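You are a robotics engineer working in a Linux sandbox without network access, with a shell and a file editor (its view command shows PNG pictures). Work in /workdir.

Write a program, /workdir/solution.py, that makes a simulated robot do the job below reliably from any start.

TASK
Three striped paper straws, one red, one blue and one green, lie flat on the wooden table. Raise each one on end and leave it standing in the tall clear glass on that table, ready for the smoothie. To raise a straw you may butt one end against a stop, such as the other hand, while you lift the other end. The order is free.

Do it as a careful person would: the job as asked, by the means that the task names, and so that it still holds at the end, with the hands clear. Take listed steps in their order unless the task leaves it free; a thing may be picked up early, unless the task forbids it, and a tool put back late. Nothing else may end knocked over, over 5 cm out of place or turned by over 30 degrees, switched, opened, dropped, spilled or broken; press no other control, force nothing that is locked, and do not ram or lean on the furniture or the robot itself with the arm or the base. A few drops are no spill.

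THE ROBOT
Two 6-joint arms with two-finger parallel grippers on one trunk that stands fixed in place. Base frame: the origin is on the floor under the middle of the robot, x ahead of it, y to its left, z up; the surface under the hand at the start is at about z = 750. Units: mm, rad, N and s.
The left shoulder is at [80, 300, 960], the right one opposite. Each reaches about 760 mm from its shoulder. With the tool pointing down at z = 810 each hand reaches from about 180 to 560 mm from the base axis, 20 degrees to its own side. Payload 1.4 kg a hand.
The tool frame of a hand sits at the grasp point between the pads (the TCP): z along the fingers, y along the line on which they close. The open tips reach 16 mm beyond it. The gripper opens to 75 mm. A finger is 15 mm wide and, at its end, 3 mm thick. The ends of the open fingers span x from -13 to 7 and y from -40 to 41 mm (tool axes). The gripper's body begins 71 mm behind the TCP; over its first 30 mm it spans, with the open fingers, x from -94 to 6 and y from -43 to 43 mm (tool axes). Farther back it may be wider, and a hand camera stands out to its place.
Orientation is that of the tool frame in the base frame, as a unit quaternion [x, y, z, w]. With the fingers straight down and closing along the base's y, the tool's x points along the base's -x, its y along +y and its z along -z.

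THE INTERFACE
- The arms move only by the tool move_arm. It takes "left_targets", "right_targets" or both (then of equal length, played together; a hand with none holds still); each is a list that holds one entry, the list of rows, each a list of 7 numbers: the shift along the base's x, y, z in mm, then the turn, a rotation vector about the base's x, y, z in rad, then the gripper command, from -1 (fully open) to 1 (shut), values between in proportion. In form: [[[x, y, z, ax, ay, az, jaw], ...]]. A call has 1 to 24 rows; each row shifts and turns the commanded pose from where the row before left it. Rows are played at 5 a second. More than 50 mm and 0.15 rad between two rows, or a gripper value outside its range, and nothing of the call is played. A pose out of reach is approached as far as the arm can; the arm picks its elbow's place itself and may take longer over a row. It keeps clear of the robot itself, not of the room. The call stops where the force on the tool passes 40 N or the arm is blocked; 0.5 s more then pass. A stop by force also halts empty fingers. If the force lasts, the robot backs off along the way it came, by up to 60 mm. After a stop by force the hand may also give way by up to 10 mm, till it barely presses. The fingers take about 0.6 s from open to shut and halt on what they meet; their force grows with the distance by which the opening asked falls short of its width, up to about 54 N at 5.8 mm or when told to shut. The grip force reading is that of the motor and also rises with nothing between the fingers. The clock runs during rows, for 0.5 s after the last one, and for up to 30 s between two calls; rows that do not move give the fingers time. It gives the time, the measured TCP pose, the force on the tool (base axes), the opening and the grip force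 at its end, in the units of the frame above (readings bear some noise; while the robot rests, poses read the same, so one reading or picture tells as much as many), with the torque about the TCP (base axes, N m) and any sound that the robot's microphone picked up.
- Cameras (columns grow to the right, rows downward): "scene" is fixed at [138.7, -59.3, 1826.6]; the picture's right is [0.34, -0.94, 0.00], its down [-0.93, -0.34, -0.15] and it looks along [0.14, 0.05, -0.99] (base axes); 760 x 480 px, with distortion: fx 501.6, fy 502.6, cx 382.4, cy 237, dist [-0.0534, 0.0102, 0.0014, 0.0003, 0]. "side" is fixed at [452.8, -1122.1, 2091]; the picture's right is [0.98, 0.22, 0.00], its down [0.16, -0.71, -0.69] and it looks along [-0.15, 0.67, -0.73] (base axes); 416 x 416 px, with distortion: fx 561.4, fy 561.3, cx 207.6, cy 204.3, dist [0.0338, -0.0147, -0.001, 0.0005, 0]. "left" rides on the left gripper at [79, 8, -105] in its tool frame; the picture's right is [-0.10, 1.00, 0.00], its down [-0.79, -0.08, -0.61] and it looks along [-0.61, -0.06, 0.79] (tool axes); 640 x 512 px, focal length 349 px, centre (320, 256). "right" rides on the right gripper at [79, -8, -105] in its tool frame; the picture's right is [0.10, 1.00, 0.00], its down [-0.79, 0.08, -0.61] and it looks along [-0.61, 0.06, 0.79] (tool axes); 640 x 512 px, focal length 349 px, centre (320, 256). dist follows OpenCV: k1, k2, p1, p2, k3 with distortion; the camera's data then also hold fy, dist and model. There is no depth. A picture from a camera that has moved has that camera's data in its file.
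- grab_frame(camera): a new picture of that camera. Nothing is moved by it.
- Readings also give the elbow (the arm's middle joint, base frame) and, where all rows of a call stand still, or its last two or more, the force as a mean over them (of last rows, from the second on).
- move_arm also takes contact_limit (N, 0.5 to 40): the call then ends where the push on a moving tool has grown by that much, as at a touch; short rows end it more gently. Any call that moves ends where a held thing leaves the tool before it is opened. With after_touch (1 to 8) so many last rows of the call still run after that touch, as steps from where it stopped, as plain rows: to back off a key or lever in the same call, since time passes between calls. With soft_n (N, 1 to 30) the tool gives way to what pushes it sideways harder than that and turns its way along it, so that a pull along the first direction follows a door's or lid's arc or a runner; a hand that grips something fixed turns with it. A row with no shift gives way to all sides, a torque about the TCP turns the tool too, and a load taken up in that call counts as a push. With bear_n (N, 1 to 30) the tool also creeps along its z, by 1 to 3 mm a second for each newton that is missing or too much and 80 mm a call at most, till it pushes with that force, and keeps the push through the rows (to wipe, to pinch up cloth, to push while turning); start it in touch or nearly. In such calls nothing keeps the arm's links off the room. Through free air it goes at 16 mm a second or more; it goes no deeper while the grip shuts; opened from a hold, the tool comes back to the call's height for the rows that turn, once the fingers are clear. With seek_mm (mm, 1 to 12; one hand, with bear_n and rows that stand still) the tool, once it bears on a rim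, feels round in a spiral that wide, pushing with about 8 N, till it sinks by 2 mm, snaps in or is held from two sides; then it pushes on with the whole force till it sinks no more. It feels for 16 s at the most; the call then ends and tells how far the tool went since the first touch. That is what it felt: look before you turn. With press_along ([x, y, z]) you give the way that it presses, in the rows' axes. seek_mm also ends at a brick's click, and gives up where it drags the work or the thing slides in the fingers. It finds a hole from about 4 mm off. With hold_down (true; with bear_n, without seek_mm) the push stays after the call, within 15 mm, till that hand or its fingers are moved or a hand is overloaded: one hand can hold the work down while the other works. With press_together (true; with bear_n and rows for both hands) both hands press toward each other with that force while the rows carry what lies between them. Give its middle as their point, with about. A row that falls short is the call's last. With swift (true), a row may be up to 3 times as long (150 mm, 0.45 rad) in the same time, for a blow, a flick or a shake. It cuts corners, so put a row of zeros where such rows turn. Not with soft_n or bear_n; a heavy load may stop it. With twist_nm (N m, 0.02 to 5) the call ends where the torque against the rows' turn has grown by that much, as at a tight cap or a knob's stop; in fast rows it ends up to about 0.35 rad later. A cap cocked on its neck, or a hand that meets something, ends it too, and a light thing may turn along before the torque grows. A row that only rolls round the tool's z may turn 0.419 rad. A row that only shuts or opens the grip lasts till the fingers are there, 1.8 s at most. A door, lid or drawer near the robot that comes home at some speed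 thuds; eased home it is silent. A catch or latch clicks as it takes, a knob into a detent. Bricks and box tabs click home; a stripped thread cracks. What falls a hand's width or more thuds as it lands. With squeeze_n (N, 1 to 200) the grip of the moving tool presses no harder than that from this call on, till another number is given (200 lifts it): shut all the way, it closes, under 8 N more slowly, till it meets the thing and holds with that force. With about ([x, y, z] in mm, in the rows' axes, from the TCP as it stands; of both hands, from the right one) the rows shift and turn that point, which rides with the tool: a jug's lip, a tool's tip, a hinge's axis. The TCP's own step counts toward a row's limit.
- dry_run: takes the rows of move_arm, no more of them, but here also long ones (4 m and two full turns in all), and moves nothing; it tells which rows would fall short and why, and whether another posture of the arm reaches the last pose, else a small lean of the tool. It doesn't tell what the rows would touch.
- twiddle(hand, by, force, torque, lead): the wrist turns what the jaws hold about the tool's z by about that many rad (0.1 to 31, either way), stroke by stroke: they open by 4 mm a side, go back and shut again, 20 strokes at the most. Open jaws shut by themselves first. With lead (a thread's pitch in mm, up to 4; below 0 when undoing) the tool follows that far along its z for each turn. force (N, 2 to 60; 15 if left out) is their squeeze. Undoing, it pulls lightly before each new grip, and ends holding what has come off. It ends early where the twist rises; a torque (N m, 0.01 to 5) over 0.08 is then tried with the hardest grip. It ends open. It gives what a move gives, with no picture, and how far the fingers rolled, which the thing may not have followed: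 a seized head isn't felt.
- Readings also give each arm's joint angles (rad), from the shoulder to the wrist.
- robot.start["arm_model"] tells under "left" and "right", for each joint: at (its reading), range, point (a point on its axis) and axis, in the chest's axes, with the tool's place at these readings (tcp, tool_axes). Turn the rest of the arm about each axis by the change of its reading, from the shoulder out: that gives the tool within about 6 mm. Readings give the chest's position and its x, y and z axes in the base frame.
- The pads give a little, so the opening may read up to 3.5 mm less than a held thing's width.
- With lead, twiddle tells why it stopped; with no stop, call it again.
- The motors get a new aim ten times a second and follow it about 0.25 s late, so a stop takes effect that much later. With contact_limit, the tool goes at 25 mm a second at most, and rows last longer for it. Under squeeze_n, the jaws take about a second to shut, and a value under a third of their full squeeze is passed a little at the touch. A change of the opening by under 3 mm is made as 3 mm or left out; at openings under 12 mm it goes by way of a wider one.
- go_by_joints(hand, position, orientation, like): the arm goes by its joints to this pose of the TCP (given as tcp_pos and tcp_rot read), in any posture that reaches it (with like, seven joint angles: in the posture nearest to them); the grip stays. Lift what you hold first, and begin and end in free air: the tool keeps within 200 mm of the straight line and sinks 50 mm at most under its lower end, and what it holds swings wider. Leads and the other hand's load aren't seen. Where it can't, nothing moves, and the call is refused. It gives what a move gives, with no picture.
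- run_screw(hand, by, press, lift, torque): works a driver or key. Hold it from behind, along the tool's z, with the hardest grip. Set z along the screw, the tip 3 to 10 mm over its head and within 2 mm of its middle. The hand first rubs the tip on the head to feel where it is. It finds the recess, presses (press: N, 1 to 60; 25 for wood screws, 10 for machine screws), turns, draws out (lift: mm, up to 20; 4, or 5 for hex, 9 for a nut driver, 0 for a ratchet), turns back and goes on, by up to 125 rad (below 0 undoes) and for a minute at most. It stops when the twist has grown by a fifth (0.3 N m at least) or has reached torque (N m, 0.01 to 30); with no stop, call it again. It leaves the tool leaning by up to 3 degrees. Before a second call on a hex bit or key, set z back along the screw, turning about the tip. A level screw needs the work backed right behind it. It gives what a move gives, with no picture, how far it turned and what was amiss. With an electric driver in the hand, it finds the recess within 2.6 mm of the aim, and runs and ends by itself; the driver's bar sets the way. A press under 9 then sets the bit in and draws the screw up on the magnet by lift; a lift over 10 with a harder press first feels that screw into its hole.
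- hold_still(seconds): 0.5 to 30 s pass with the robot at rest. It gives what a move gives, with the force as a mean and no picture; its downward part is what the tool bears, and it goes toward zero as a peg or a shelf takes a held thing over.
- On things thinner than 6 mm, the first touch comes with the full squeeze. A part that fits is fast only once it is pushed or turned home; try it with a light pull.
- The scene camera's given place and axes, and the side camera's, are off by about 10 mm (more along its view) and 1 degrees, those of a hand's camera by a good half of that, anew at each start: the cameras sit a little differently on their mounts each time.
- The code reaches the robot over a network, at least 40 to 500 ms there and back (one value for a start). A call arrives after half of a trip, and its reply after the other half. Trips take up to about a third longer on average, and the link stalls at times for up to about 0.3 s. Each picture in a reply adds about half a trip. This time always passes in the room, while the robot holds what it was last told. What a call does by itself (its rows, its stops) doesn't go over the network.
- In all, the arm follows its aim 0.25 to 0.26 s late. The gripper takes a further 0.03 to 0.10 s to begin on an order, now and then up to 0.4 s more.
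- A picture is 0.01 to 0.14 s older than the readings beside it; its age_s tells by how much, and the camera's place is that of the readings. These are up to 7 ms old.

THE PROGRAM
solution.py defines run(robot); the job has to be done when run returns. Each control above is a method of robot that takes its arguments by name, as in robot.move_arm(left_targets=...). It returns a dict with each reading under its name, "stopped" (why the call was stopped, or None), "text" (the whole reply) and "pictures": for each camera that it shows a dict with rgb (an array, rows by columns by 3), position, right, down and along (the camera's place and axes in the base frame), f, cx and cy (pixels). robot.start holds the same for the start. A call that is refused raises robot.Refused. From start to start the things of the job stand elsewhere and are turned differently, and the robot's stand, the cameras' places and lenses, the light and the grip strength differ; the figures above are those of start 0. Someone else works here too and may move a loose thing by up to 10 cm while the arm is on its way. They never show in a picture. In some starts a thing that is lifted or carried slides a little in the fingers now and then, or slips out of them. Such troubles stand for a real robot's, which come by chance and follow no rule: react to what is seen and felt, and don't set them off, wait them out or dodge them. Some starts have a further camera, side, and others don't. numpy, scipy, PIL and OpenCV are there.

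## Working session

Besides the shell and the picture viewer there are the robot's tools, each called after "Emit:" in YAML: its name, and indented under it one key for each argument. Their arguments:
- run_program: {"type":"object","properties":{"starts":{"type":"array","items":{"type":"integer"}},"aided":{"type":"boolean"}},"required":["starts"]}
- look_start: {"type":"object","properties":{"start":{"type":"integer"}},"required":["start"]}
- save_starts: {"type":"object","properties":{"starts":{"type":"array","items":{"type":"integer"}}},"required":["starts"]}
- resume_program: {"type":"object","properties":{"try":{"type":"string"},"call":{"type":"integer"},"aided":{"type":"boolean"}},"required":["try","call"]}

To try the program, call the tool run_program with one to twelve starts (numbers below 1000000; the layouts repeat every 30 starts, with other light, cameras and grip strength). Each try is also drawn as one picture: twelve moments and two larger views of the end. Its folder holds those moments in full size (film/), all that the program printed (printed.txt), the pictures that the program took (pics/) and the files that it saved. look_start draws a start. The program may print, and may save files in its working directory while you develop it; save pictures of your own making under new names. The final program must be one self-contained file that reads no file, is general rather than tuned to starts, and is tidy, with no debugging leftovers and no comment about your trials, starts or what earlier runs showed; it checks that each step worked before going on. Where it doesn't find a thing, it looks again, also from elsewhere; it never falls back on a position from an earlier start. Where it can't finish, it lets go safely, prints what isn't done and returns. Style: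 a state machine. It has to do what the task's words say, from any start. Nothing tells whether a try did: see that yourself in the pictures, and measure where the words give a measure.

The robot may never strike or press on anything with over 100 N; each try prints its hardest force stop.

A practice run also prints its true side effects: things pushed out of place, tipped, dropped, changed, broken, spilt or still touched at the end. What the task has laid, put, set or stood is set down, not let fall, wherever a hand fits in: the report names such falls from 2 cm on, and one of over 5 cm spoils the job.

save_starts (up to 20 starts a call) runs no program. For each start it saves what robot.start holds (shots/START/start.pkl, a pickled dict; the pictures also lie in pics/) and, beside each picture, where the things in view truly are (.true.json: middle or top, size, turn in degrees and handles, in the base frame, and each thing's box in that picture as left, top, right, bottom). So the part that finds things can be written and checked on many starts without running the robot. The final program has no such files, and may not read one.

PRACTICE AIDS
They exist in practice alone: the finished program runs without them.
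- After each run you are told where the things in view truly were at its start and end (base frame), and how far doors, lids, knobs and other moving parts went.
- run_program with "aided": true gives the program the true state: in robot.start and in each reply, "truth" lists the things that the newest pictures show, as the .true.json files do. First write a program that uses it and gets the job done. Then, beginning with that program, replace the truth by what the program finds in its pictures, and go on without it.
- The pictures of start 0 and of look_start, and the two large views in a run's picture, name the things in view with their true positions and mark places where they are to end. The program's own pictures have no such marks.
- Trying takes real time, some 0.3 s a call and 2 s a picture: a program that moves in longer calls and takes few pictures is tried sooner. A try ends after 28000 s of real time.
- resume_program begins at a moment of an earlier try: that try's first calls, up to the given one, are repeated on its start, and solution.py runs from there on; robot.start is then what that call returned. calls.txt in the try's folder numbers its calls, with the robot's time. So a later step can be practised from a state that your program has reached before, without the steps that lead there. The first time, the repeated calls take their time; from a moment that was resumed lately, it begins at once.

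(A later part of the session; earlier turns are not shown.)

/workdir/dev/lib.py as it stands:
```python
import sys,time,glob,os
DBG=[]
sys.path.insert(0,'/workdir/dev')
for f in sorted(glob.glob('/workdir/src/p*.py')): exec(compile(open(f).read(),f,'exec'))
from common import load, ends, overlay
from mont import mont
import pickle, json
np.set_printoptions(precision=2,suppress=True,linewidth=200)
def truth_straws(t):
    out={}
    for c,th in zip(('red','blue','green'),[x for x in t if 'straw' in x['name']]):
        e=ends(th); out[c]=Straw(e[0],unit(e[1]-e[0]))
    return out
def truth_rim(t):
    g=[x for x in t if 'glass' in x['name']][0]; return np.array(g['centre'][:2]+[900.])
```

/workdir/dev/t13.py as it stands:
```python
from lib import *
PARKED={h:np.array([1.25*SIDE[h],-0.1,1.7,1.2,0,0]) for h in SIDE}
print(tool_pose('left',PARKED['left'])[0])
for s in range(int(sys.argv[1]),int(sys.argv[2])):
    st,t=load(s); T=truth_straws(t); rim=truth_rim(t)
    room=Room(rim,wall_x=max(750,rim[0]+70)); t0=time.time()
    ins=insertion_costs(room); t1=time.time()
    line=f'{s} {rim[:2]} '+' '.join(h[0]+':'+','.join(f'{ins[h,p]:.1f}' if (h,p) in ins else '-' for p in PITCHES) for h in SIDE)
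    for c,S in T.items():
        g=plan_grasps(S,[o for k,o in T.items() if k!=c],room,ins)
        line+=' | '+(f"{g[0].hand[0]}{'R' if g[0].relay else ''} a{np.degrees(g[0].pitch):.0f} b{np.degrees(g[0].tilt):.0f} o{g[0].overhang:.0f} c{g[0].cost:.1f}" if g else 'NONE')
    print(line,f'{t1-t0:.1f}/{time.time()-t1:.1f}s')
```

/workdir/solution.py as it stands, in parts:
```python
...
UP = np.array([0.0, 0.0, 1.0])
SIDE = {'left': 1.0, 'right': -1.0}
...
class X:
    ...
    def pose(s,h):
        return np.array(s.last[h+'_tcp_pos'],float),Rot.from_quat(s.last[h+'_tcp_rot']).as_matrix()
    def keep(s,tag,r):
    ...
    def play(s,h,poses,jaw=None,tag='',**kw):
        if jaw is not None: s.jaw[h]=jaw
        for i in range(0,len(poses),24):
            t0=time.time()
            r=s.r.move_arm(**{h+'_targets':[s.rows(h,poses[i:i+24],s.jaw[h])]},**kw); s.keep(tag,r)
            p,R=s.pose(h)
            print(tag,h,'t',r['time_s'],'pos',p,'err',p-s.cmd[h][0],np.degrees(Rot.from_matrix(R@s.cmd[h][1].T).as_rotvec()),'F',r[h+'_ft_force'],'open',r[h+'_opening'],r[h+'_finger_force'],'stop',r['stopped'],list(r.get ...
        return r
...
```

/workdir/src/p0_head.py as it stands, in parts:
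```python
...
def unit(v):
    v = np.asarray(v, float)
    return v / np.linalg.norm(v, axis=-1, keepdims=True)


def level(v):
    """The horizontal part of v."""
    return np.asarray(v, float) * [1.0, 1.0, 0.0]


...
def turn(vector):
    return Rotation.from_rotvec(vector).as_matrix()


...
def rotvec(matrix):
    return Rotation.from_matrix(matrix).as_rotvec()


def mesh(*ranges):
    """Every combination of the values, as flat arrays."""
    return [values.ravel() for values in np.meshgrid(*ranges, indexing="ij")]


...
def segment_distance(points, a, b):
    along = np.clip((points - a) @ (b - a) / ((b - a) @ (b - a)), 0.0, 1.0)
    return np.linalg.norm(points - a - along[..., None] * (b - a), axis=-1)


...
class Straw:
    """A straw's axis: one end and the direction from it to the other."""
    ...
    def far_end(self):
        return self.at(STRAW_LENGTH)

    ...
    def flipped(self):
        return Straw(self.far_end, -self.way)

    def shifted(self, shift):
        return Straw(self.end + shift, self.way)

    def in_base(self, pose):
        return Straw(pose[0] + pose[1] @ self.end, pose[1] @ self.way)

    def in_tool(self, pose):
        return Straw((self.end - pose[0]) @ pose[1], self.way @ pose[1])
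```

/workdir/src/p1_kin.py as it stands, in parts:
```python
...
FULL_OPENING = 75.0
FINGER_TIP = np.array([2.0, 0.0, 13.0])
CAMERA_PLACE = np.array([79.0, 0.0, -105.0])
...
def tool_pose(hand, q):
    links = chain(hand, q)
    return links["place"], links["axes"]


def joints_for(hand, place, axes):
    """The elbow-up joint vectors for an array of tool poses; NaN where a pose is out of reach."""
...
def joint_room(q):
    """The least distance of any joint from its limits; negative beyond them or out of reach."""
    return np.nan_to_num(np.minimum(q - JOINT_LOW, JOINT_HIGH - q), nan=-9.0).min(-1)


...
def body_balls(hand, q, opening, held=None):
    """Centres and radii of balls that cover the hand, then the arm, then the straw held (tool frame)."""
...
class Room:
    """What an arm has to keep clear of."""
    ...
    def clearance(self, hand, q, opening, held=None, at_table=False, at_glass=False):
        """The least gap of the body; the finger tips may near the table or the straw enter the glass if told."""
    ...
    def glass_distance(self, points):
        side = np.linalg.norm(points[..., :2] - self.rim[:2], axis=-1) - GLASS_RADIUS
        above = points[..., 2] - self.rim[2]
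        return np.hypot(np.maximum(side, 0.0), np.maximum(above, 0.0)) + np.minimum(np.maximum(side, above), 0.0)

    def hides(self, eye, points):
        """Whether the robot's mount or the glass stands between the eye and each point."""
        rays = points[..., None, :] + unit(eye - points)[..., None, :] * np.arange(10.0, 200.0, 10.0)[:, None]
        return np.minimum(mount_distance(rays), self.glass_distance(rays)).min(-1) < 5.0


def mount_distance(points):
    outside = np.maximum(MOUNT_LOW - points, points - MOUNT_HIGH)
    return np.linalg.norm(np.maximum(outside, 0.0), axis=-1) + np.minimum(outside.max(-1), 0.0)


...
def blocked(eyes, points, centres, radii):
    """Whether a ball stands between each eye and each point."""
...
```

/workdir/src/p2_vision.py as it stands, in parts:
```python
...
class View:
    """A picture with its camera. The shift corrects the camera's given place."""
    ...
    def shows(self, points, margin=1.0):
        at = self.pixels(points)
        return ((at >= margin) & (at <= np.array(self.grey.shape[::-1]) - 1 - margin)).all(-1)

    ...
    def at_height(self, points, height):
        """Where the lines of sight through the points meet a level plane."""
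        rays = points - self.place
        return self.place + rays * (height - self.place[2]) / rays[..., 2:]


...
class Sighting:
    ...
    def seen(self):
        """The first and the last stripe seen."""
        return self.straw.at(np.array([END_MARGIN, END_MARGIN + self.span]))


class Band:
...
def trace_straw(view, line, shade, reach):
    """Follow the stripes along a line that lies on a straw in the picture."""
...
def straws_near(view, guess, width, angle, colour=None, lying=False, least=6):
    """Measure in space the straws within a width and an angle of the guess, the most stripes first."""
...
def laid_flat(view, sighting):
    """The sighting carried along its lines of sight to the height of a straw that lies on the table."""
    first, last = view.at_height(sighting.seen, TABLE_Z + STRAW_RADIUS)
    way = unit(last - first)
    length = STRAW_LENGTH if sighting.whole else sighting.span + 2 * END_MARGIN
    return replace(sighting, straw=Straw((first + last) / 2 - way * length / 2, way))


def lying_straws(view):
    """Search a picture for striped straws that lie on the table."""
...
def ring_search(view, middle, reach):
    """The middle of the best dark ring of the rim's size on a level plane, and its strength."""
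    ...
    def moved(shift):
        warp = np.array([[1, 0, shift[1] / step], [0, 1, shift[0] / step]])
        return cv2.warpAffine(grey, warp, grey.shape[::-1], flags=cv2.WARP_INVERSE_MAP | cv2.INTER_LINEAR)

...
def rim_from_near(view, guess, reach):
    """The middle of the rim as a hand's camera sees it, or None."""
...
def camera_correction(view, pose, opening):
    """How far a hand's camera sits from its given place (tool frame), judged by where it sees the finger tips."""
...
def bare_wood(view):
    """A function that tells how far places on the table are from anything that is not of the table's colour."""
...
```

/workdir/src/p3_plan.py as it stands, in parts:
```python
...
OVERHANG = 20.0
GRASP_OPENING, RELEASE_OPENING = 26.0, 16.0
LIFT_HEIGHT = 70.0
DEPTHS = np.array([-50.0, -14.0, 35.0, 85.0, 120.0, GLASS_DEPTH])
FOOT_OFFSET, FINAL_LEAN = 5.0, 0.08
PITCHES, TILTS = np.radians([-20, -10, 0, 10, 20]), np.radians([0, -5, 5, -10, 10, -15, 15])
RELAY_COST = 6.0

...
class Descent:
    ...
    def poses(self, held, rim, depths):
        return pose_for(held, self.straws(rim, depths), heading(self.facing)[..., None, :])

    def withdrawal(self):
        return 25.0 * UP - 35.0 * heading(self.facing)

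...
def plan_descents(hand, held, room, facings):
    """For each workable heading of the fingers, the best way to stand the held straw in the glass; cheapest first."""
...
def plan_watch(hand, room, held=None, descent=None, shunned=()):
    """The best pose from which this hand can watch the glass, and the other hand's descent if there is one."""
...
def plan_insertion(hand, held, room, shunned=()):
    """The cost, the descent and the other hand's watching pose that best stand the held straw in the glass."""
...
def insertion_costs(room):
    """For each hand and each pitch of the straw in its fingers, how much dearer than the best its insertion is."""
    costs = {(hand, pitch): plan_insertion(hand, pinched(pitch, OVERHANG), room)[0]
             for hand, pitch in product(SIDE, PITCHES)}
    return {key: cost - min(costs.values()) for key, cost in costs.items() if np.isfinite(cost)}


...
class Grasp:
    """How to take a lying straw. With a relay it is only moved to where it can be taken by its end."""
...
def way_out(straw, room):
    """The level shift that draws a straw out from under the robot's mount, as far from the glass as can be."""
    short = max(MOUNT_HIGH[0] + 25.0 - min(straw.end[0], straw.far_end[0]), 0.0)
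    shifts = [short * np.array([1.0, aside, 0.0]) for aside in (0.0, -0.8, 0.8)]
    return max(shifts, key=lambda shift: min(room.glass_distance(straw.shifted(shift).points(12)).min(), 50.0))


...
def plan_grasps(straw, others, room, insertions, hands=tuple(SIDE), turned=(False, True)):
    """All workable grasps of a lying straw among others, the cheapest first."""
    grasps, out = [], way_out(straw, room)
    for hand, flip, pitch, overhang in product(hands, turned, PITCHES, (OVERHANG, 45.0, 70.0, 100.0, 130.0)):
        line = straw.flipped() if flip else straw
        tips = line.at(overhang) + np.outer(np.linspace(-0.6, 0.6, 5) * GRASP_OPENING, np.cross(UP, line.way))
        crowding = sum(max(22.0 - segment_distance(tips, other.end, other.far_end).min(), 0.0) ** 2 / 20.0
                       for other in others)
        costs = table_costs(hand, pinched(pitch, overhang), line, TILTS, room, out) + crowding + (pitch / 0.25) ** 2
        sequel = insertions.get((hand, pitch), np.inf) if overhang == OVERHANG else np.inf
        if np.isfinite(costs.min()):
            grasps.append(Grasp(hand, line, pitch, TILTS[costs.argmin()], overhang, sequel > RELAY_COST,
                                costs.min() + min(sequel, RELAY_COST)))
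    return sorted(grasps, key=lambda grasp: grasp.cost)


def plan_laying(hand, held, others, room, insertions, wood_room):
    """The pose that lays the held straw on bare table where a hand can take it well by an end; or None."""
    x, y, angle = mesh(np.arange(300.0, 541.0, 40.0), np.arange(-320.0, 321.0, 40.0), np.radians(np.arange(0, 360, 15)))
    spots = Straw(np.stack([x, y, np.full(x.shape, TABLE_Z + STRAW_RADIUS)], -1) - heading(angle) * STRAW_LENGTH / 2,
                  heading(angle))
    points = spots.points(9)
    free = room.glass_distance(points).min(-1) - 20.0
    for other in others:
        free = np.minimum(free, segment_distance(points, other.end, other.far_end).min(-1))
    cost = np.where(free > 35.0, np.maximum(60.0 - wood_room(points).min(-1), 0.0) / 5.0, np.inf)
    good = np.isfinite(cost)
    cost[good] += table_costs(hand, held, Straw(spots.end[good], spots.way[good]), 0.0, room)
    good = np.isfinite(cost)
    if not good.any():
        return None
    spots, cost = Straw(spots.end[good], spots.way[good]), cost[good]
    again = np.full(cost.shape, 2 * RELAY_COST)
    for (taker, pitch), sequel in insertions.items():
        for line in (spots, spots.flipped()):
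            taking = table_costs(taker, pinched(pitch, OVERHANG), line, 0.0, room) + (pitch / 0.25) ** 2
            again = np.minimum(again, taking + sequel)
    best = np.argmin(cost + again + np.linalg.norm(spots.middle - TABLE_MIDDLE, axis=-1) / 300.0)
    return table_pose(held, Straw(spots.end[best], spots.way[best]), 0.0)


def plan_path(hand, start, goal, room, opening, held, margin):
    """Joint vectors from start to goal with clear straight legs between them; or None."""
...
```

View /workdir/v/a.png

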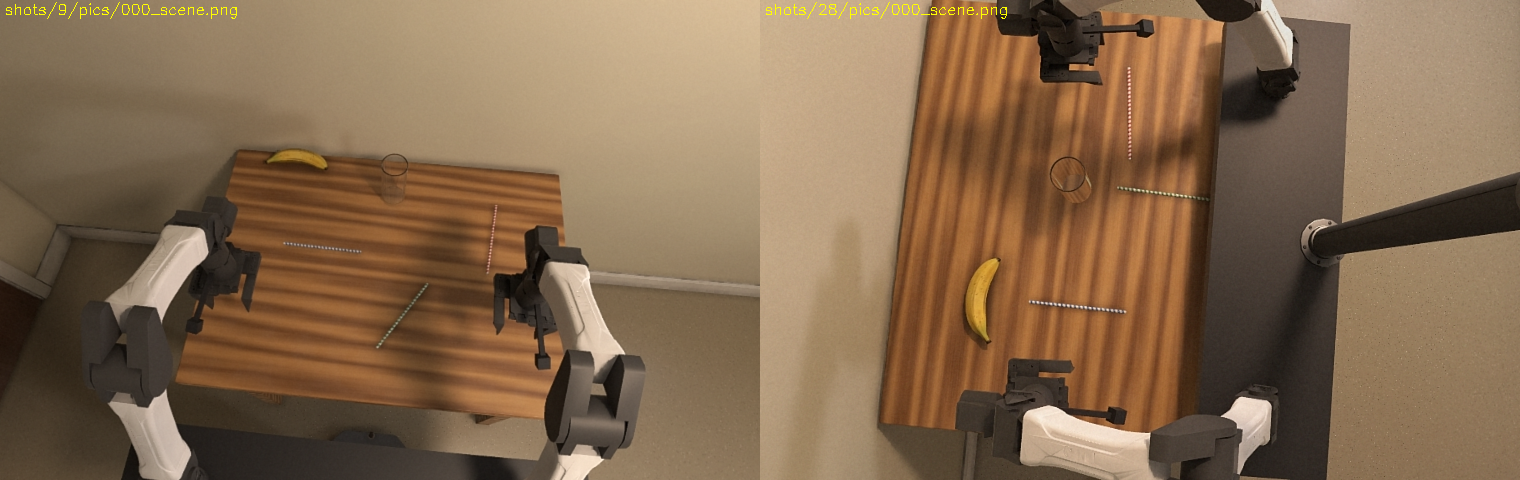

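```bash
cd /workdir && python3 - <<'EOF'
s=open('src/p3_plan.py').read()
s=s.replace("PITCHES, TILTS = np.radians([-20, -10, 0, 10, 20]), np.radians([0, -5, 5, -10, 10, -15, 15])",
"PITCHES, TILTS = np.radians([-30, -20, -10, 0, 10, 20]), np.radians([0, -5, 5, -10, 10, -15, 15])\nOVERHANGS = (OVERHANG, 45.0, 70.0, 100.0, 130.0, 155.0, 175.0)")
s=s.replace("product(hands, turned, PITCHES, (OVERHANG, 45.0, 70.0, 100.0, 130.0))","product(hands, turned, PITCHES, OVERHANGS)")
s=s.replace('''        if np.isfinite(costs.min()):
            grasps.append(Grasp(hand, line, pitch, TILTS[costs.argmin()], overhang, sequel > RELAY_COST,
                                costs.min() + min(sequel, RELAY_COST)))
''','''        relay = RELAY_COST + abs(overhang - 90.0) / 100.0
        if np.isfinite(costs.min()):
            grasps.append(Grasp(hand, line, pitch, TILTS[costs.argmin()], overhang, sequel > relay,
                                costs.min() + min(sequel, relay)))
''').replace("RELAY_COST = 6.0","RELAY_COST = 4.5")
open('src/p3_plan.py','w').write(s)
EOF
cat > src/p4_arms.py <<'EOF'
# ---------------------------------------------------------------- moving

SQUEEZE = 10.0
ROWS_PER_CALL = 24


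class Setback(Exception):
    """A step has not worked."""


class Arms:
    """The robot's two arms with what they were last told and what they hold."""

    def __init__(self, robot):
        self.robot, self.reading = robot, robot.start
        self.aim = {hand: self.pose(hand) for hand in SIDE}
        self.opening = {hand: self.gap(hand) for hand in SIDE}
        self.held = dict.fromkeys(SIDE)
        self.camera_shift = dict.fromkeys(SIDE)

    def pose(self, hand):
        return (np.array(self.reading[hand + "_tcp_pos"], float),
                Rotation.from_quat(self.reading[hand + "_tcp_rot"]).as_matrix())

    def gap(self, hand):
        return float(self.reading[hand + "_opening"])

    def has_straw(self, hand):
        return self.opening[hand] == 0.0 and 2.0 < self.gap(hand) < 8.0

    def balls(self, hand):
        return body_balls(hand, joints_for(hand, *self.pose(hand)), self.gap(hand), self.held[hand])

    def calibrate(self, hand, picture):
        if self.camera_shift[hand] is None and self.gap(hand) > 60.0:
            self.camera_shift[hand] = camera_correction(View(picture), self.pose(hand), self.gap(hand))

    def picture(self, camera):
        return self.robot.grab_frame(camera=camera)["pictures"][camera]

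    def view(self, hand):
        picture = self.picture(hand)
        self.calibrate(hand, picture)
        shift = self.camera_shift[hand]
        return View(picture, 0.0 if shift is None else self.pose(hand)[1] @ shift)

    def in_sight(self, hand, view, point):
        """Whether the hand's own camera sees this point, beyond its fingers or between them."""
        place, axes = self.pose(hand)
        eye, local = (view.place - place) @ axes, (point - place) @ axes
        if local[0] > 7.0:
            return view.shows(point, 6.0)
        crossing = eye + (local - eye) * (eye[0] - 7.0) / (eye[0] - local[0])
        between = max(abs(crossing[1]), abs(local[1])) < self.gap(hand) / 2 - 3.0 and crossing[2] > -55.0
        return view.shows(point, 6.0) and (crossing[2] > 18.0 or between)

    def play(self, hand, places, axes, **options):
        """Send the hand through these poses, one a row."""
        jaw = float(np.clip(1.0 - 2.0 * self.opening[hand] / FULL_OPENING, -1.0, 1.0))
        places, axes = np.r_[[self.aim[hand][0]], places], np.r_[[self.aim[hand][1]], axes]
        rows = np.c_[np.diff(places, axis=0), rotvec(axes[1:] @ np.swapaxes(axes[:-1], -1, -2)),
                     np.full(len(places) - 1, jaw)]
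        for part in np.array_split(rows, -(-len(rows) // ROWS_PER_CALL)):
            try:
                self.reading = self.robot.move_arm(**{hand + "_targets": [part.tolist()]}, **options)
                stopped = self.reading["stopped"]
            except self.robot.Refused as refusal:
                stopped = refusal
            if stopped:
                self.aim[hand] = self.pose(hand)
                raise Setback(f"the {hand} arm stopped: {stopped}")
        self.aim[hand] = (places[-1], axes[-1])
        if np.linalg.norm(self.pose(hand)[0] - places[-1]) > 35.0:
            self.aim[hand] = self.pose(hand)
            raise Setback(f"the {hand} arm fell short")
        if any(self.held[side] is not None and not self.has_straw(side) for side in SIDE):
            raise Setback("the straw has left the fingers")

    def grip(self, hand, opening):
        self.opening[hand] = opening
        place, axes = self.aim[hand]
        self.play(hand, [place] * 2, [axes] * 2, squeeze_n=SQUEEZE)

    def shift(self, hand, shift, spin=np.zeros(3), step=20.0):
        """Move the hand in a straight line and turn it evenly."""
        count = int(max(np.linalg.norm(shift) / step, np.linalg.norm(spin) / 0.06)) + 1
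        shares = np.arange(1, count + 1)[:, None] / count
        place, axes = self.aim[hand]
        self.play(hand, place + shares * shift, turn(shares * spin) @ axes)

    def reach(self, hand, pose, step=20.0, tries=3, lever=40.0, within=2.0):
        """Move in a straight line till the readings show this pose; the lever weighs a miss in angle."""
        for attempt in range(tries):
            place, axes = self.pose(hand)
            shift, spin = pose[0] - place, rotvec(pose[1] @ axes.T)
            if attempt and max(np.linalg.norm(shift), lever * np.linalg.norm(spin)) < within:
                return
            share = 0.8 if attempt else 1.0
            self.shift(hand, share * shift, share * spin, step)

    def travel(self, hand, pose, room):
        """Go to a pose by a way that is clear of the room and of the other arm."""
        start, goal = joints_for(hand, *self.aim[hand]), joints_for(hand, *pose)
        if np.isnan(start).any():
            start = joints_for(hand, *self.pose(hand))
        if np.isnan(start).any() or np.isnan(goal).any():
            raise Setback(f"a pose of the {hand} arm is out of reach")
        if np.abs(goal - start).max() < 0.02:
            return
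        room = replace(room, other_arm=self.balls(OTHER[hand]))
        opening = max(self.opening[hand], self.gap(hand))
        for margin in (40.0, 25.0, 12.0):
            path = plan_path(hand, start, goal, room, opening, self.held[hand], margin)
            if path is not None:
                break
        else:
            raise Setback(f"the {hand} arm has no clear way")
        for a, b in zip(path, path[1:]):
            self.play(hand, *joint_leg(hand, a, b))
        if np.linalg.norm(self.pose(hand)[0] - pose[0]) > 18.0:
            self.aim[hand] = self.pose(hand)


def joint_leg(hand, start, goal):
    """The poses, one a row, of an eased straight line in joint space."""
    for count in range(2, 400):
        shares = np.linspace(0.0, 1.0, count + 1)
        shares -= 0.7 * np.sin(2 * np.pi * shares) / (2 * np.pi)
        places, axes = tool_pose(hand, start + shares[:, None] * (goal - start))
        if (np.linalg.norm(np.diff(places, axis=0), axis=1).max() < 42.0
                and np.linalg.norm(rotvec(axes[1:] @ np.swapaxes(axes[:-1], -1, -2)), axis=1).max() < 0.14
                and np.diff(shares).max() * np.abs(goal - start).max() < 0.16):
            break
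    return places[1:], axes[1:]


EOF
cat > src/p5_job.py <<'EOF'
# ---------------------------------------------------------------- the job

MOST_SETBACKS, MOST_STEPS = 24, 220
RING_STRENGTH = 0.06


class State(Enum):
    SURVEY = auto()
    SEARCH = auto()
    CHOOSE = auto()
    APPROACH = auto()
    GRASP = auto()
    LAY_DOWN = auto()
    CARRY = auto()
    LOWER = auto()
    RELEASE = auto()
    CHECK = auto()
    RECOVER = auto()
    FINISH = auto()
    DONE = auto()


def parked_pose(hand):
    return tool_pose(hand, np.array([1.25 * SIDE[hand], -0.1, 1.7, 1.2, 0.0, 0.0]))


def waiting_pose(hand):
    """A pose over the table's side from which the hand does not hide the glass."""
    return tool_pose(hand, np.array([0.05 * SIDE[hand], 0.3, 1.55, 1.25, 0.0, 0.0]))


def unseen_length(sighting):
    return max(STRAW_LENGTH - sighting.span - 2 * END_MARGIN, 0.0)


class Job:
    """The state machine. Each state is the method of its name and returns the next state."""

    def __init__(self, robot):
        self.arms = Arms(robot)
        for hand in SIDE:
            self.arms.calibrate(hand, robot.start["pictures"][hand])
        self.scene_shift = np.zeros(3)
        self.rim = None
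        self.standing = {}
        self.lying = []
        self.failed = []
        self.shunned = []
        self.setbacks = self.searches = self.carries = 0
        self.hand = self.colour = self.target = self.plan = self.descent = None
        self.insertions = self.wood_room = self.rim_seen = None
        self.find_glass(View(robot.start["pictures"]["scene"]))

    def run(self):
        state = State.SURVEY
        for _ in range(MOST_STEPS):
            if state is State.FINISH or self.setbacks > MOST_SETBACKS:
                break
            print(f"[{self.arms.reading['time_s']:.0f}] {state.name}")  # DEV
            try:
                state = getattr(self, state.name.lower())()
            except Setback as setback:
                print(f"{state.name.lower()}: {setback}")
                self.setbacks += 1
                state = State.RECOVER
        self.finish()

    # ---- what is known of the table

    @property
    def held(self):
        return self.arms.held[self.hand]

    @property
    def room(self):
        things = [found.straw.points(2)[:, 0].max() for found in self.lying]
        if self.rim is None:
            return Room(wall_x=max([750.0] + things))
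        standing = tuple(straw.shifted(self.rim) for straw in self.standing.values())
        return Room(self.rim, standing, max([750.0, self.rim[0] + 70.0] + things))

    @property
    def others(self):
        return [found.straw for found in self.lying if found is not self.target]

    def scene(self):
        return View(self.arms.picture("scene"), self.scene_shift)

    def find_glass(self, view):
        rim, strength = ring_search(view, TABLE_MIDDLE + GLASS_HEIGHT * UP, TABLE_REACH)
        print(f"   ring {rim} {strength:.3f}")  # DEV
        if strength > RING_STRENGTH:
            self.rim = rim
        return strength > RING_STRENGTH

    def glass_has_moved(self, view):
        before = self.rim
        return self.find_glass(view) and np.linalg.norm(self.rim - before) > 15.0

    def note_lying(self, view):
        """Add the straws in this picture that are not yet known; a hidden part is put where it would be hidden."""
        for found in sorted(lying_straws(view), key=lambda found: -found.stripes):
            if not found.whole:
                options = [found.straw, found.straw.shifted(-unseen_length(found) * found.straw.way)]
                unseen = [(self.room.hides(view.place, option.points(20)) | ~view.shows(option.points(20))).sum()
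                          for option in options]
                found.straw = options[int(np.argmax(unseen))]
            through_glass = self.room.hides(view.place, found.straw.points(20)).mean() > 0.7
            known = any(segment_distance(found.straw.points(3), old.straw.end, old.straw.far_end).max() < 12.0
                        for old in self.lying)
            print(f"   lying {found.straw.end} {found.straw.far_end} n{found.stripes} c{found.contrast:.2f} {through_glass} {known}")  # DEV
            if not through_glass and not known:
                self.lying.append(found)

    def correct_scene(self, shift):
        """Bring all that the scene camera has shown into line with what a hand's camera sees."""
        self.scene_shift = self.scene_shift + shift
        self.rim = self.rim + shift
        for found in self.lying:
            found.straw = found.straw.shifted(shift)

    def note_standing(self, view, rim, colours):
        """Look for these straws in the glass and keep their places, counted from the rim."""
        guess = Straw(rim + (STRAW_LENGTH - GLASS_DEPTH) * UP, -UP)
        for colour in colours:
            for found in straws_near(view, guess, 30.0, 0.42, colour, least=7):
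                straw = found.straw.shifted(-rim)
                crossing = straw.at(-straw.end[2] / straw.way[2])
                foot = crossing - straw.way * GLASS_DEPTH / straw.way[2]
                print(f"   standing? {colour} n{found.stripes} top {straw.end} cross {crossing} foot {foot} seen {found.seen[:, 2] - rim[2]}")  # DEV
                if (np.linalg.norm(crossing) < RIM_RADIUS + 12.0 and straw.way[2] < -0.85
                        and found.seen[0, 2] < rim[2] + 75.0 and found.seen[1, 2] < rim[2] - 15.0):
                    self.standing[colour] = Straw(foot - straw.way * STRAW_LENGTH, straw.way)
                    break

    def see_rim(self, view):
        """The rim as the watching hand sees it."""
        rim = None if self.rim_seen is None else rim_from_near(view, self.rim_seen, 20.0)
        if rim is None:
            rim = rim_from_near(view, self.rim, 130.0)
        if rim is None:
            self.shunned.append(view.place)
            raise Setback("the rim is not in view")
        self.rim_seen = rim
        return rim

    def watch_from(self, hand, pose):
        self.arms.opening[hand] = FULL_OPENING
        self.arms.travel(hand, pose, self.room)
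        self.rim_seen = None

    def park(self):
        """Swing both arms out of the scene camera's way, first the one that holds nothing near the glass."""
        for hand in sorted(SIDE, key=lambda hand: hand == self.hand):
            if self.rim is None and self.arms.pose(hand)[0][2] < RIM_Z + 70.0:
                self.arms.shift(hand, (RIM_Z + 90.0 - self.arms.pose(hand)[0][2]) * UP)
            self.arms.travel(hand, parked_pose(hand), self.room)

    # ---- states

    def survey(self):
        """Find the glass and the lying straws with the scene camera."""
        self.park()
        view = self.scene()
        self.lying, self.target = [], None
        if not self.find_glass(view):
            self.rim = None
            return State.SEARCH
        self.wood_room = bare_wood(view)
        self.note_lying(view)
        if len(self.standing) == len(COLOURS) and not any(found.whole for found in self.lying):
            return State.FINISH
        return State.CHOOSE if self.lying else State.SEARCH

    def search(self):
        """Look with the hands' cameras for what the scene camera does not show."""
        self.searches += 1
        if self.searches > 3:
            return State.FINISH
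        if self.rim is not None:
            for hand in SIDE:
                pose, cost = plan_watch(hand, self.room, shunned=self.shunned)
                if np.isfinite(cost) and len(self.standing) < len(COLOURS):
                    self.watch_from(hand, pose)
                    view = self.arms.view(hand)
                    self.note_standing(view, self.see_rim(view), COLOURS)
                    self.shunned.append(view.place)
                    self.park()
            if len(self.standing) == len(COLOURS):
                return State.FINISH
        for hand in SIDE:
            self.arms.opening[hand] = FULL_OPENING
            for swing, pitch in product((0.0, -0.6), (1.75, 1.35, 0.95)):
                q = np.array([swing * SIDE[hand], 0.15, 1.35, min(pitch, 1.5), 0.0, 0.0])
                q[2] += pitch - q[3]
                self.arms.travel(hand, tool_pose(hand, q), self.room)
                view = self.arms.view(hand)
                if self.rim is None:
                    rim = rim_from_near(view, TABLE_MIDDLE + GLASS_HEIGHT * UP, 400.0)
                    self.rim = None if rim is None else view.at_height(rim, RIM_Z)
                self.note_lying(view)
            self.park()
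        self.wood_room = self.wood_room or bare_wood(self.scene())
        return State.CHOOSE if self.lying and self.rim is not None else State.SURVEY

    def choose(self):
        """Take the straw that is easiest, by a grasp that has not failed before."""
        self.insertions = insertion_costs(self.room)
        options = []
        for self.target in self.lying:
            for grasp in plan_grasps(self.target.straw, self.others, self.room, self.insertions):
                repeats = sum(hand == grasp.hand and np.linalg.norm(point - grasp.point) < 20.0
                              for hand, point in self.failed)
                if repeats < 3:
                    options.append((grasp.cost + 2.5 * repeats + 8.0 * (self.target.stripes < 11), grasp, self.target))
        if not options:
            self.target = None
            return State.SEARCH
        _, self.plan, self.target = min(options, key=lambda option: option[0])
        self.hand, self.colour = self.plan.hand, None
        self.failed.append((self.hand, self.plan.point))
        g = self.plan; print(f"   plan {g.hand} at {g.point} way {g.straw.way} pitch {np.degrees(g.pitch):.0f} tilt {np.degrees(g.tilt):.0f} over {g.overhang} relay {g.relay} cost {g.cost:.1f}")  # DEV
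        return State.APPROACH

    def approach(self):
        """Come down on the straw, measuring it anew at each height."""
        arms, hand = self.arms, self.hand
        heights = np.array([110.0, 140.0, 170.0, 200.0, 230.0, 80.0])
        q = np.array([joints_for(hand, *self.plan.pose(height)) for height in heights])
        gaps = np.where(joint_room(q) > 0.06, self.room.clearance(hand, q, 60.0), -np.inf)
        arms.opening[hand] = FULL_OPENING if arms.camera_shift[hand] is None else 50.0
        arms.travel(hand, self.plan.pose(heights[np.argmax(np.minimum(gaps, 50.0))]), self.room)

        expected = self.plan.straw
        straw = self.see_lying(50.0, 0.2)
        self.confirm_scene()
        if self.target.whole:
            self.correct_scene(level(straw.at(self.plan.overhang) - expected.at(self.plan.overhang)))
        self.adapt_grasp(straw)

        arms.opening[hand] = GRASP_OPENING
        arms.travel(hand, self.plan.pose(62.0), self.room)
        self.plan.straw = self.see_lying(22.0, 0.12)
        if self.glass_has_moved(self.scene()):
            raise Setback("the glass has been moved")
        arms.reach(hand, self.plan.pose(24.0), step=12.0)
        self.plan.straw = self.see_lying(12.0, 0.1)
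        return State.GRASP

    def see_lying(self, width, angle):
        """The straw that is to be grasped, as the hand's own camera sees it."""
        guess, view = self.plan.straw, self.arms.view(self.hand)
        sightings = [found for found in straws_near(view, guess, width, angle, self.colour, lying=True)
                     if abs(found.seen[:, 2].mean() - TABLE_Z) < 32.0 and found.straw.way @ guess.way > np.cos(angle + 0.15)]
        if not sightings:
            raise Setback("the straw is not where it was seen")
        found = min(sightings, key=lambda found: segment_distance(found.seen, guess.at(-60.0), guess.at(260.0)).sum()
                    - found.stripes)
        self.colour, straw = found.colour, found.straw
        expected = (guess.end - straw.end) @ straw.way
        slide = np.clip(expected, -unseen_length(found), 0.0)
        ends = [(0.0, -4.0), (-unseen_length(found), found.span + 2 * END_MARGIN + 4.0)]
        for offset, beyond in ends[::-1] if self.plan.overhang < STRAW_LENGTH / 2 else ends:
            if abs(offset - expected) < width + 5.0 and self.arms.in_sight(self.hand, view, straw.at(beyond)):
                slide = offset
        point, way = straw.at(slide + self.plan.overhang), unit(level(straw.way))
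        print(f"   seen {found.colour} n{found.stripes} m{found.misfit:.2f} moved {point - self.plan.point} slide {slide:.1f}/{expected:.1f} slope {np.degrees(straw.way[2]):.1f} yaw {np.degrees(np.cross(guess.way, way)[2]):.1f} z {point[2]:.1f}")  # DEV
        return Straw(point - way * self.plan.overhang, way)

    def confirm_scene(self):
        """Check that neither the glass nor a lying straw in plain view has been moved."""
        view = self.scene()
        if self.glass_has_moved(view):
            raise Setback("the glass has been moved")
        centres, radii = self.arms.balls(self.hand)
        for found in self.lying:
            points = found.straw.points(20)
            hidden = blocked(view.place, points, centres, radii + 15.0) | self.room.hides(view.place, points)
            if found.whole and found.source == "scene" and hidden.mean() < 0.4:
                again = trace_straw(view, found.straw, GREY, (-60.0, STRAW_LENGTH + 60.0))
                if not again or segment_distance(laid_flat(view, again).seen, points[0], points[-1]).max() > 10.0:
                    raise Setback("a straw has been moved")

    def adapt_grasp(self, straw):
        """Plan the grasp again for the straw as it is now known."""
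        grasps = plan_grasps(straw, self.others, self.room, self.insertions, [self.hand], [False])
        grasps = [grasp for grasp in grasps if abs(grasp.overhang - self.plan.overhang) < 40.0]
        if not grasps:
            raise Setback("the straw cannot be taken from this side")
        self.plan = min(grasps, key=lambda grasp: grasp.cost + abs(grasp.pitch - self.plan.pitch) * 3.0)

    def grasp(self):
        """Set the finger tips lightly on the table round the straw, pinch it and lift it."""
        arms, hand = self.arms, self.hand
        arms.reach(hand, self.plan.pose(9.0), step=8.0, within=2.5)
        place, axes = arms.pose(hand)
        arms.shift(hand, self.plan.pose()[0] - place - 6.0 * UP, step=5.0)
        print(f"   touch miss {arms.pose(hand)[0] - self.plan.pose()[0]} F {arms.reading[hand + '_ft_force']}")  # DEV
        arms.grip(hand, 0.0)
        print(f"   closed {arms.gap(hand)} F {arms.reading[hand + '_finger_force']}")  # DEV
        if not arms.has_straw(hand):
            raise Setback("the fingers have missed the straw")
        arms.held[hand], self.carries = self.plan.held, 0
        out = way_out(self.plan.straw, self.room)
        if out.any():
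            arms.shift(hand, 26.0 * UP, step=8.0)
            arms.shift(hand, out, step=12.0)
            arms.shift(hand, (LIFT_HEIGHT - 16.0) * UP)
        else:
            arms.shift(hand, (LIFT_HEIGHT + 10.0) * UP, step=12.0)
        self.lying.remove(self.target)
        self.failed.pop()
        self.see_held()
        return State.LAY_DOWN if self.plan.relay else State.CARRY

    def see_held(self):
        """Measure how the straw lies in the fingers, where enough of it shows."""
        pose, view = self.arms.pose(self.hand), self.arms.view(self.hand)
        for found in straws_near(view, self.held.in_base(pose), 10.0, 0.15, self.colour, least=5):
            straw = found.straw.in_tool(pose)
            pinch = straw.at((FINGER_TIP - straw.end) @ straw.way)
            print(f"   held n{found.stripes} pinch {pinch} way {np.degrees(straw.way[1:])} first {(FINGER_TIP - straw.end) @ straw.way:.1f} gap {self.arms.gap(self.hand)}")  # DEV
            if np.linalg.norm(pinch - FINGER_TIP) < 12.0:
                overhang = (FINGER_TIP - self.held.end) @ self.held.way
                self.arms.held[self.hand] = Straw(pinch * [1.0, 0.0, 1.0] - overhang * straw.way, straw.way)
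                return

    def lay_down(self):
        """Lay the straw flat where it can be taken well."""
        arms, hand = self.arms, self.hand
        self.glass_has_moved(self.scene())
        pose = plan_laying(hand, self.held, self.others, self.room, self.insertions, self.wood_room)
        if pose is None:
            raise Setback("there is no place to lay the straw")
        print(f"   lay at {self.held.in_base(pose)}")  # DEV
        arms.travel(hand, (pose[0] + LIFT_HEIGHT * UP, pose[1]), self.room)
        if self.glass_has_moved(self.scene()):
            return State.LAY_DOWN
        arms.reach(hand, (pose[0] + 25.0 * UP, pose[1]), step=12.0, tries=2)
        self.feel_table()
        arms.held[hand] = None
        arms.grip(hand, RELEASE_OPENING)
        arms.shift(hand, LIFT_HEIGHT * UP, step=12.0)
        return State.SURVEY

    def feel_table(self):
        """Lower the hand in short steps till it no longer follows."""
        heights = [self.arms.pose(self.hand)[0][2]]
        for _ in range(14):
            self.arms.shift(self.hand, -4.0 * UP)
            heights.append(self.arms.pose(self.hand)[0][2])
            if len(heights) > 4 and heights[-3] - heights[-1] < 2.0:
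                break
        print(f"   felt {np.array(heights)}")  # DEV

    def carry(self):
        """Turn the straw upright over the glass and bring the other hand's camera to watch it."""
        arms, hand, watcher = self.arms, self.hand, OTHER[self.hand]
        self.carries += 1
        if not self.find_glass(self.scene()):
            arms.travel(hand, waiting_pose(hand), self.room)
            self.find_glass(self.scene())
        cost, self.descent, pose = plan_insertion(hand, self.held, self.room, self.shunned)
        if not np.isfinite(cost):
            return State.LAY_DOWN
        d = self.descent; print(f"   descent {np.degrees([d.facing, d.sector, d.slant])} cost {d.cost:.1f}/{cost:.1f} watch {pose[0] + pose[1] @ CAMERA_PLACE - self.rim} x {pose[1][:, 0]}")  # DEV
        arms.travel(hand, self.descent_pose(DEPTHS[0]), self.room)
        self.see_held()
        self.watch_from(watcher, pose)
        return State.LOWER

    def descent_pose(self, depth):
        places, axes = self.descent.poses(self.held, self.rim, [depth])
        return places[0], axes[0]

    def lower(self):
        """Lower the straw to the bottom of the glass, correcting its line after each look."""
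        arms, hand = self.arms, self.hand
        self.see_upright(45.0, 0.25)
        room = replace(self.room, other_arm=arms.balls(OTHER[hand]))
        descents = plan_descents(hand, self.held, room, self.descent.facing + np.radians([-10, 0, 10]))
        if not descents:
            raise Setback("the straw cannot go in from here")
        self.descent = descents[0]
        d = self.descent; print(f"   descent {np.degrees([d.facing, d.sector, d.slant])} cost {d.cost:.1f}")  # DEV
        if np.linalg.norm(self.descent_pose(DEPTHS[0])[0] - arms.pose(hand)[0]) > 25.0:
            arms.travel(hand, self.descent_pose(DEPTHS[0]), self.room)
            self.see_upright(25.0, 0.15)
        for depth in DEPTHS[1:-1]:
            for _ in range(3):
                self.step_to(depth, tries=3)
                self.see_upright(14.0, 0.1)
                if self.miss(depth) < 6.0:
                    break
            else:
                if self.miss(depth) > 11.0:
                    raise Setback("the straw does not keep to its line")
        for _ in range(3):
            self.step_to(DEPTHS[-1], tries=1)
            self.see_upright(14.0, 0.1)
            if self.held.in_base(arms.pose(hand)).far_end[2] < RIM_Z - GLASS_DEPTH + 4.0:
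                break
        return State.RELEASE

    def step_to(self, depth, tries):
        pose = self.descent_pose(depth)
        q = joints_for(self.hand, *pose)
        gap = replace(self.room, standing=()).clearance(self.hand, q, RELEASE_OPENING, self.held, at_glass=True)
        if joint_room(q) < 0.02 or gap < 2.0:
            raise Setback("the hand has no room to lower the straw")
        self.arms.reach(self.hand, pose, step=10.0, tries=tries, lever=160.0, within=2.5)

    def miss(self, depth):
        """How far the straw's tip, and its part at the rim, are aside from where they should be."""
        along = np.array([STRAW_LENGTH, STRAW_LENGTH - max(depth, 0.0)])
        wanted = self.held.in_base(self.descent_pose(depth)).at(along)
        print(f"      miss {depth} {(self.held.in_base(self.arms.pose(self.hand)).at(along) - wanted).ravel()}")  # DEV
        return np.linalg.norm(level(self.held.in_base(self.arms.pose(self.hand)).at(along) - wanted), axis=1).max()

    def see_upright(self, width, angle):
        """Measure the held straw against the rim and bring the places of both into line with that."""
        pose, view = self.arms.pose(self.hand), self.arms.view(OTHER[self.hand])
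        first_look = self.rim_seen is None
        rim = self.see_rim(view)
        expected = self.held.in_base(pose)
        if first_look:
            self.note_standing(view, rim, list(self.standing))
        guess = expected.shifted(rim - self.rim).flipped()
        sightings = straws_near(view, guess, width, angle, self.colour, least=8)
        if not sightings and first_look:
            sightings = straws_near(view, expected.flipped(), width, angle, self.colour, least=8)
        if not sightings:
            self.shunned.append(view.place)
            raise Setback("the held straw is not in view")
        found = sightings[0]
        straw = found.straw.shifted(-rim)
        rise = (guess.end[2] - rim[2] - straw.end[2]) / straw.way[2]
        hidden = min(unseen_length(found), 10.0 if first_look else 30.0)
        tip = straw.at(np.clip(rise, -hidden - 4.0, 4.0))
        overhang = (FINGER_TIP - self.held.end) @ self.held.way
        way = -straw.way if first_look else unit(expected.way - straw.way)
        pinch = expected.at(overhang)
        foot = pinch + way * (RIM_Z + tip[2] - pinch[2]) / way[2]
        before = self.rim  # DEV
        self.rim = foot - tip
        self.arms.held[self.hand] = Straw(foot - way * STRAW_LENGTH, way).in_tool(pose)
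        print(f"   upright n{found.stripes} m{found.misfit:.2f} tip {tip} lean {np.degrees(-way[:2])} rise {rise:.1f} rim {self.rim[:2]} d{(self.rim - before)[:2]} seen {rim} over {(FINGER_TIP - self.held.end) @ self.held.way:.1f} way {np.degrees(self.held.way[1:])}")  # DEV

    def release(self):
        """Let go of the straw, which now rests on the bottom, and draw the fingers back."""
        arms, hand = self.arms, self.hand
        arms.held[hand] = None
        arms.grip(hand, RELEASE_OPENING)
        arms.shift(hand, self.descent.withdrawal(), step=8.0)
        return State.CHECK

    def check(self):
        """See which straws stand in the glass."""
        self.arms.travel(self.hand, parked_pose(self.hand), self.room)
        view = self.arms.view(OTHER[self.hand])
        self.note_standing(view, self.see_rim(view), COLOURS)
        print(f"   in the glass: {list(self.standing)}")  # DEV
        return State.SURVEY

    def recover(self):
        """Back out of whatever the hand was doing, with the straw if it is still held."""
        arms, hand = self.arms, self.hand
        if hand is None:
            return State.SURVEY
        if not arms.has_straw(hand):
            arms.held[hand] = None
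            if arms.opening[hand] == 0.0:
                arms.grip(hand, RELEASE_OPENING)
        place, axes = arms.pose(hand)
        if self.held is None:
            if place[2] < TABLE_Z + 75.0:
                arms.shift(hand, (TABLE_Z + 85.0 - place[2]) * -axes[:, 2] / -axes[2, 2], step=12.0)
            elif self.descent and self.rim is not None and np.linalg.norm(place - self.rim) < 110.0:
                arms.shift(hand, self.descent.withdrawal(), step=8.0)
            return State.SURVEY
        tip = self.held.in_base((place, axes)).far_end
        if place[2] > RIM_Z and self.descent and self.room.glass_distance(tip) < 20.0:
            for depth in DEPTHS[DEPTHS < RIM_Z - tip[2]][::-1]:
                arms.reach(hand, self.descent_pose(depth), step=10.0, tries=1)
        elif place[2] < TABLE_Z + 60.0:
            arms.shift(hand, (TABLE_Z + 85.0 - place[2]) * UP, step=12.0)
        arms.travel(OTHER[hand], parked_pose(OTHER[hand]), self.room)
        return State.LAY_DOWN if self.plan.relay or self.carries >= 3 else State.CARRY

    def finish(self):
        """Leave nothing in the hands and the hands clear; say what is not done."""
        for step in (self.put_away, self.put_away, self.park, self.park):
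            try:
                step()
            except Setback as setback:
                print(f"finish: {setback}")
        missing = [colour for colour in COLOURS if colour not in self.standing]
        print(f"Not seen standing in the glass: {', '.join(missing)}." if missing else "All straws stand in the glass.")

    def put_away(self):
        if self.recover() is not State.SURVEY:
            self.lay_down()


def run(robot):
    np.set_printoptions(precision=1, suppress=True, linewidth=250)  # DEV
    Job(robot).run()
EOF
python3 - <<'EOF'
s=open('/workdir/src/p5_job.py').read()
s=s.replace('if found.whole and found.source == "scene" and hidden.mean() < 0.4:','if found.whole and not self.searched and hidden.mean() < 0.4:')
s=s.replace("        self.lying, self.target = [], None\n","        self.lying, self.target, self.searched = [], None, False\n")
s=s.replace("        self.searches += 1\n","        self.searches, self.searched = self.searches + 1, True\n")
s=s.replace("        self.setbacks = self.searches = self.carries = 0\n","        self.setbacks = self.searches = self.carries = 0\n        self.searched = False\n")
s=s.replace("        if self.target.whole:\n","        if self.target.whole and not self.searched:\n")
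s=s.replace("    DONE = auto()\n","")
open('/workdir/src/p5_job.py','w').write(s)
s=open('/workdir/src/p1_kin.py').read()
s=s.replace("        return np.minimum(mount_distance(rays), self.glass_distance(rays)).min(-1) < 5.0","""        distance = mount_distance(rays)
        if self.rim is not None:
            distance = np.minimum(distance, self.glass_distance(rays))
        return distance.min(-1) < 5.0""")
open('/workdir/src/p1_kin.py','w').write(s)
EOF
cat > build.sh <<'EOF'
#!/bin/bash
# usage: build.sh [final]
cd /workdir
if [ "$1" = final ]; then cat src/p*.py | grep -v '# DEV$' > solution.py; else cat src/p*.py > solution.py; fi
python3 -m py_compile solution.py && wc -l solution.py
EOF
chmod +x build.sh; ./build.sh; python3 -m pyflakes solution.py 2>&1 | head; python3 dev/t13.py 9 10
```

```text
1546 solution.py
python3.13: No module named pyflakes
[ 148.08  565.08 1034.35]
9 [772. -19.] l:-,2.8,1.0,1.4,-,- r:-,0.2,0.1,0.0,1.7,- | rR a-20 b0 o175 c7.3 | l a0 b10 o20 c3.5 | r a0 b0 o20 c0.4 0.4/0.3s
```

```bash
cd /workdir && wc -l src/*
```

```text
  111 src/p0_head.py
  165 src/p1_kin.py
  370 src/p2_vision.py
  257 src/p3_plan.py
  136 src/p4_arms.py
  507 src/p5_job.py
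 1546 total
```

Emit:
run_program:
  starts: [1]

```text
start 1: the program crashed; ended at 28 s after 16 calls; force stops 0; side effects: glass of straws straw2 is still touched; picture: runs/005_start1/film.png
truly, at the start (base frame, mm): paper straw middle [448.0, -188.0, 753.0], turned 79.0 degrees; tall glass middle [490.0, -32.0, 825.0], turned -1.0 degrees; paper straw middle [385.0, 236.0, 753.0], turned -149.0 degrees; paper straw middle [332.0, -56.0, 753.0], turned -142.0 degrees; banana middle [717.0, 300.0, 769.0], turned 90.0 degrees
truly, at the end (base frame, mm): paper straw middle [448.0, -188.0, 753.0], turned 79.0 degrees; tall glass middle [490.0, -32.0, 825.0], turned -1.0 degrees; paper straw middle [379.0, 239.0, 817.0], turned -148.0 degrees; paper straw middle [332.0, -56.0, 753.0], turned -142.0 degrees; banana middle [717.0, 300.0, 769.0], turned 90.0 degrees
   ring [516.  -42.5 900. ] 0.114
[0] SURVEY
   ring [516.  -42.5 900. ] 0.120
   lying [ 456.7 -297.   753. ] [ 496.8 -104.1  753. ] n22 c0.78 False False
   lying [332.4 173.  753. ] [501.8 273.6 753. ] n22 c0.85 False False
   lying [ 284.8 -126.8  753. ] [440.2  -5.8 753. ] n22 c0.85 False False
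[9] CHOOSE
   plan left at [484.6 263.4 753. ] way [-0.9 -0.5 -0. ] pitch 0 tilt 0 over 20.0 relay False cost 0.0
[9] APPROACH
   seen blue n6 m0.18 moved [-39.9  13.1   2.8] slide 0.0/-26.9 slope 3.6 yaw 1.3 z 755.8
   ring [516.  -42.5 900. ] 0.120
   seen blue n11 m0.13 moved [ 2.3  1.  -2. ] slide 0.0/2.6 slope 2.7 yaw -0.3 z 753.7
   ring [477. -29. 900.] 0.120
   seen blue n10 m0.13 moved [ 1.6 -0.7 -0.7] slide 0.0/1.0 slope 2.6 yaw 0.1 z 753.0
[21] GRASP
   touch miss [ 0.4  0.3 -0.4] F [-5.9, 0.1, 4.5]
   closed 4.8 F 12.5
Traceback (most recent call last):
  File "solution.py", line 1546, in run
    Job(robot).run()
    ~~~~~~~~~~~~~~^^
  File "solution.py", line 1100, in run
    state = getattr(self, state.name.lower())()
  File "solution.py", line 1350, in grasp
    self.lying.remove(self.target)
    ~~~~~~~~~~~~~~~~~^^^^^^^^^^^^^
  File "<string>", line 16, in __eq__
  File "<string>", line 12, in __eq__
ValueError: The truth value of an array with more than one element is ambiguous. Use a.any() or a.all()
```

```bash
cd /workdir && python3 - <<'EOF'
s=open('/workdir/src/p5_job.py').read()
s=s.replace("        self.lying.remove(self.target)\n","        self.lying = [found for found in self.lying if found is not self.target]\n")
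a=s.index("        heights = np.array([110.0"); b=s.index("        expected = self.plan.straw")
s=s[:a]+'''        arms.opening[hand] = FULL_OPENING
        arms.travel(hand, plan_first_look(self.plan, self.room), self.room)
'''+s[b:]
open('/workdir/src/p5_job.py','w').write(s)
s=open('/workdir/src/p3_plan.py').read()
s=s.replace('''def plan_laying(''','''def plan_first_look(grasp, room):
    """A pose over the straw that shows much of it and is safe even if its place is some centimetres off."""
    height, along = mesh([80.0, 110.0, 140.0, 170.0, 200.0, 230.0], [-30.0, -10.0, 0.0, 25.0])
    place, axes = grasp.pose()
    places = place - np.outer(height, axes[:, 2]) + np.outer(along, grasp.straw.way)
    q = joints_for(grasp.hand, places, np.broadcast_to(axes, (len(places), 3, 3)))
    gaps = np.where(joint_room(q) > 0.06, room.clearance(grasp.hand, q, FULL_OPENING), -np.inf)
    wanted = 25.0 if grasp.overhang < STRAW_LENGTH / 2 else -10.0
    return places[np.argmax(np.minimum(gaps, 45.0) - 0.1 * np.abs(height - 140.0) - 0.2 * np.abs(along - wanted))], axes


def plan_laying(''')
open('/workdir/src/p3_plan.py','w').write(s)
EOF
./build.sh
```

```text
1553 solution.py
```

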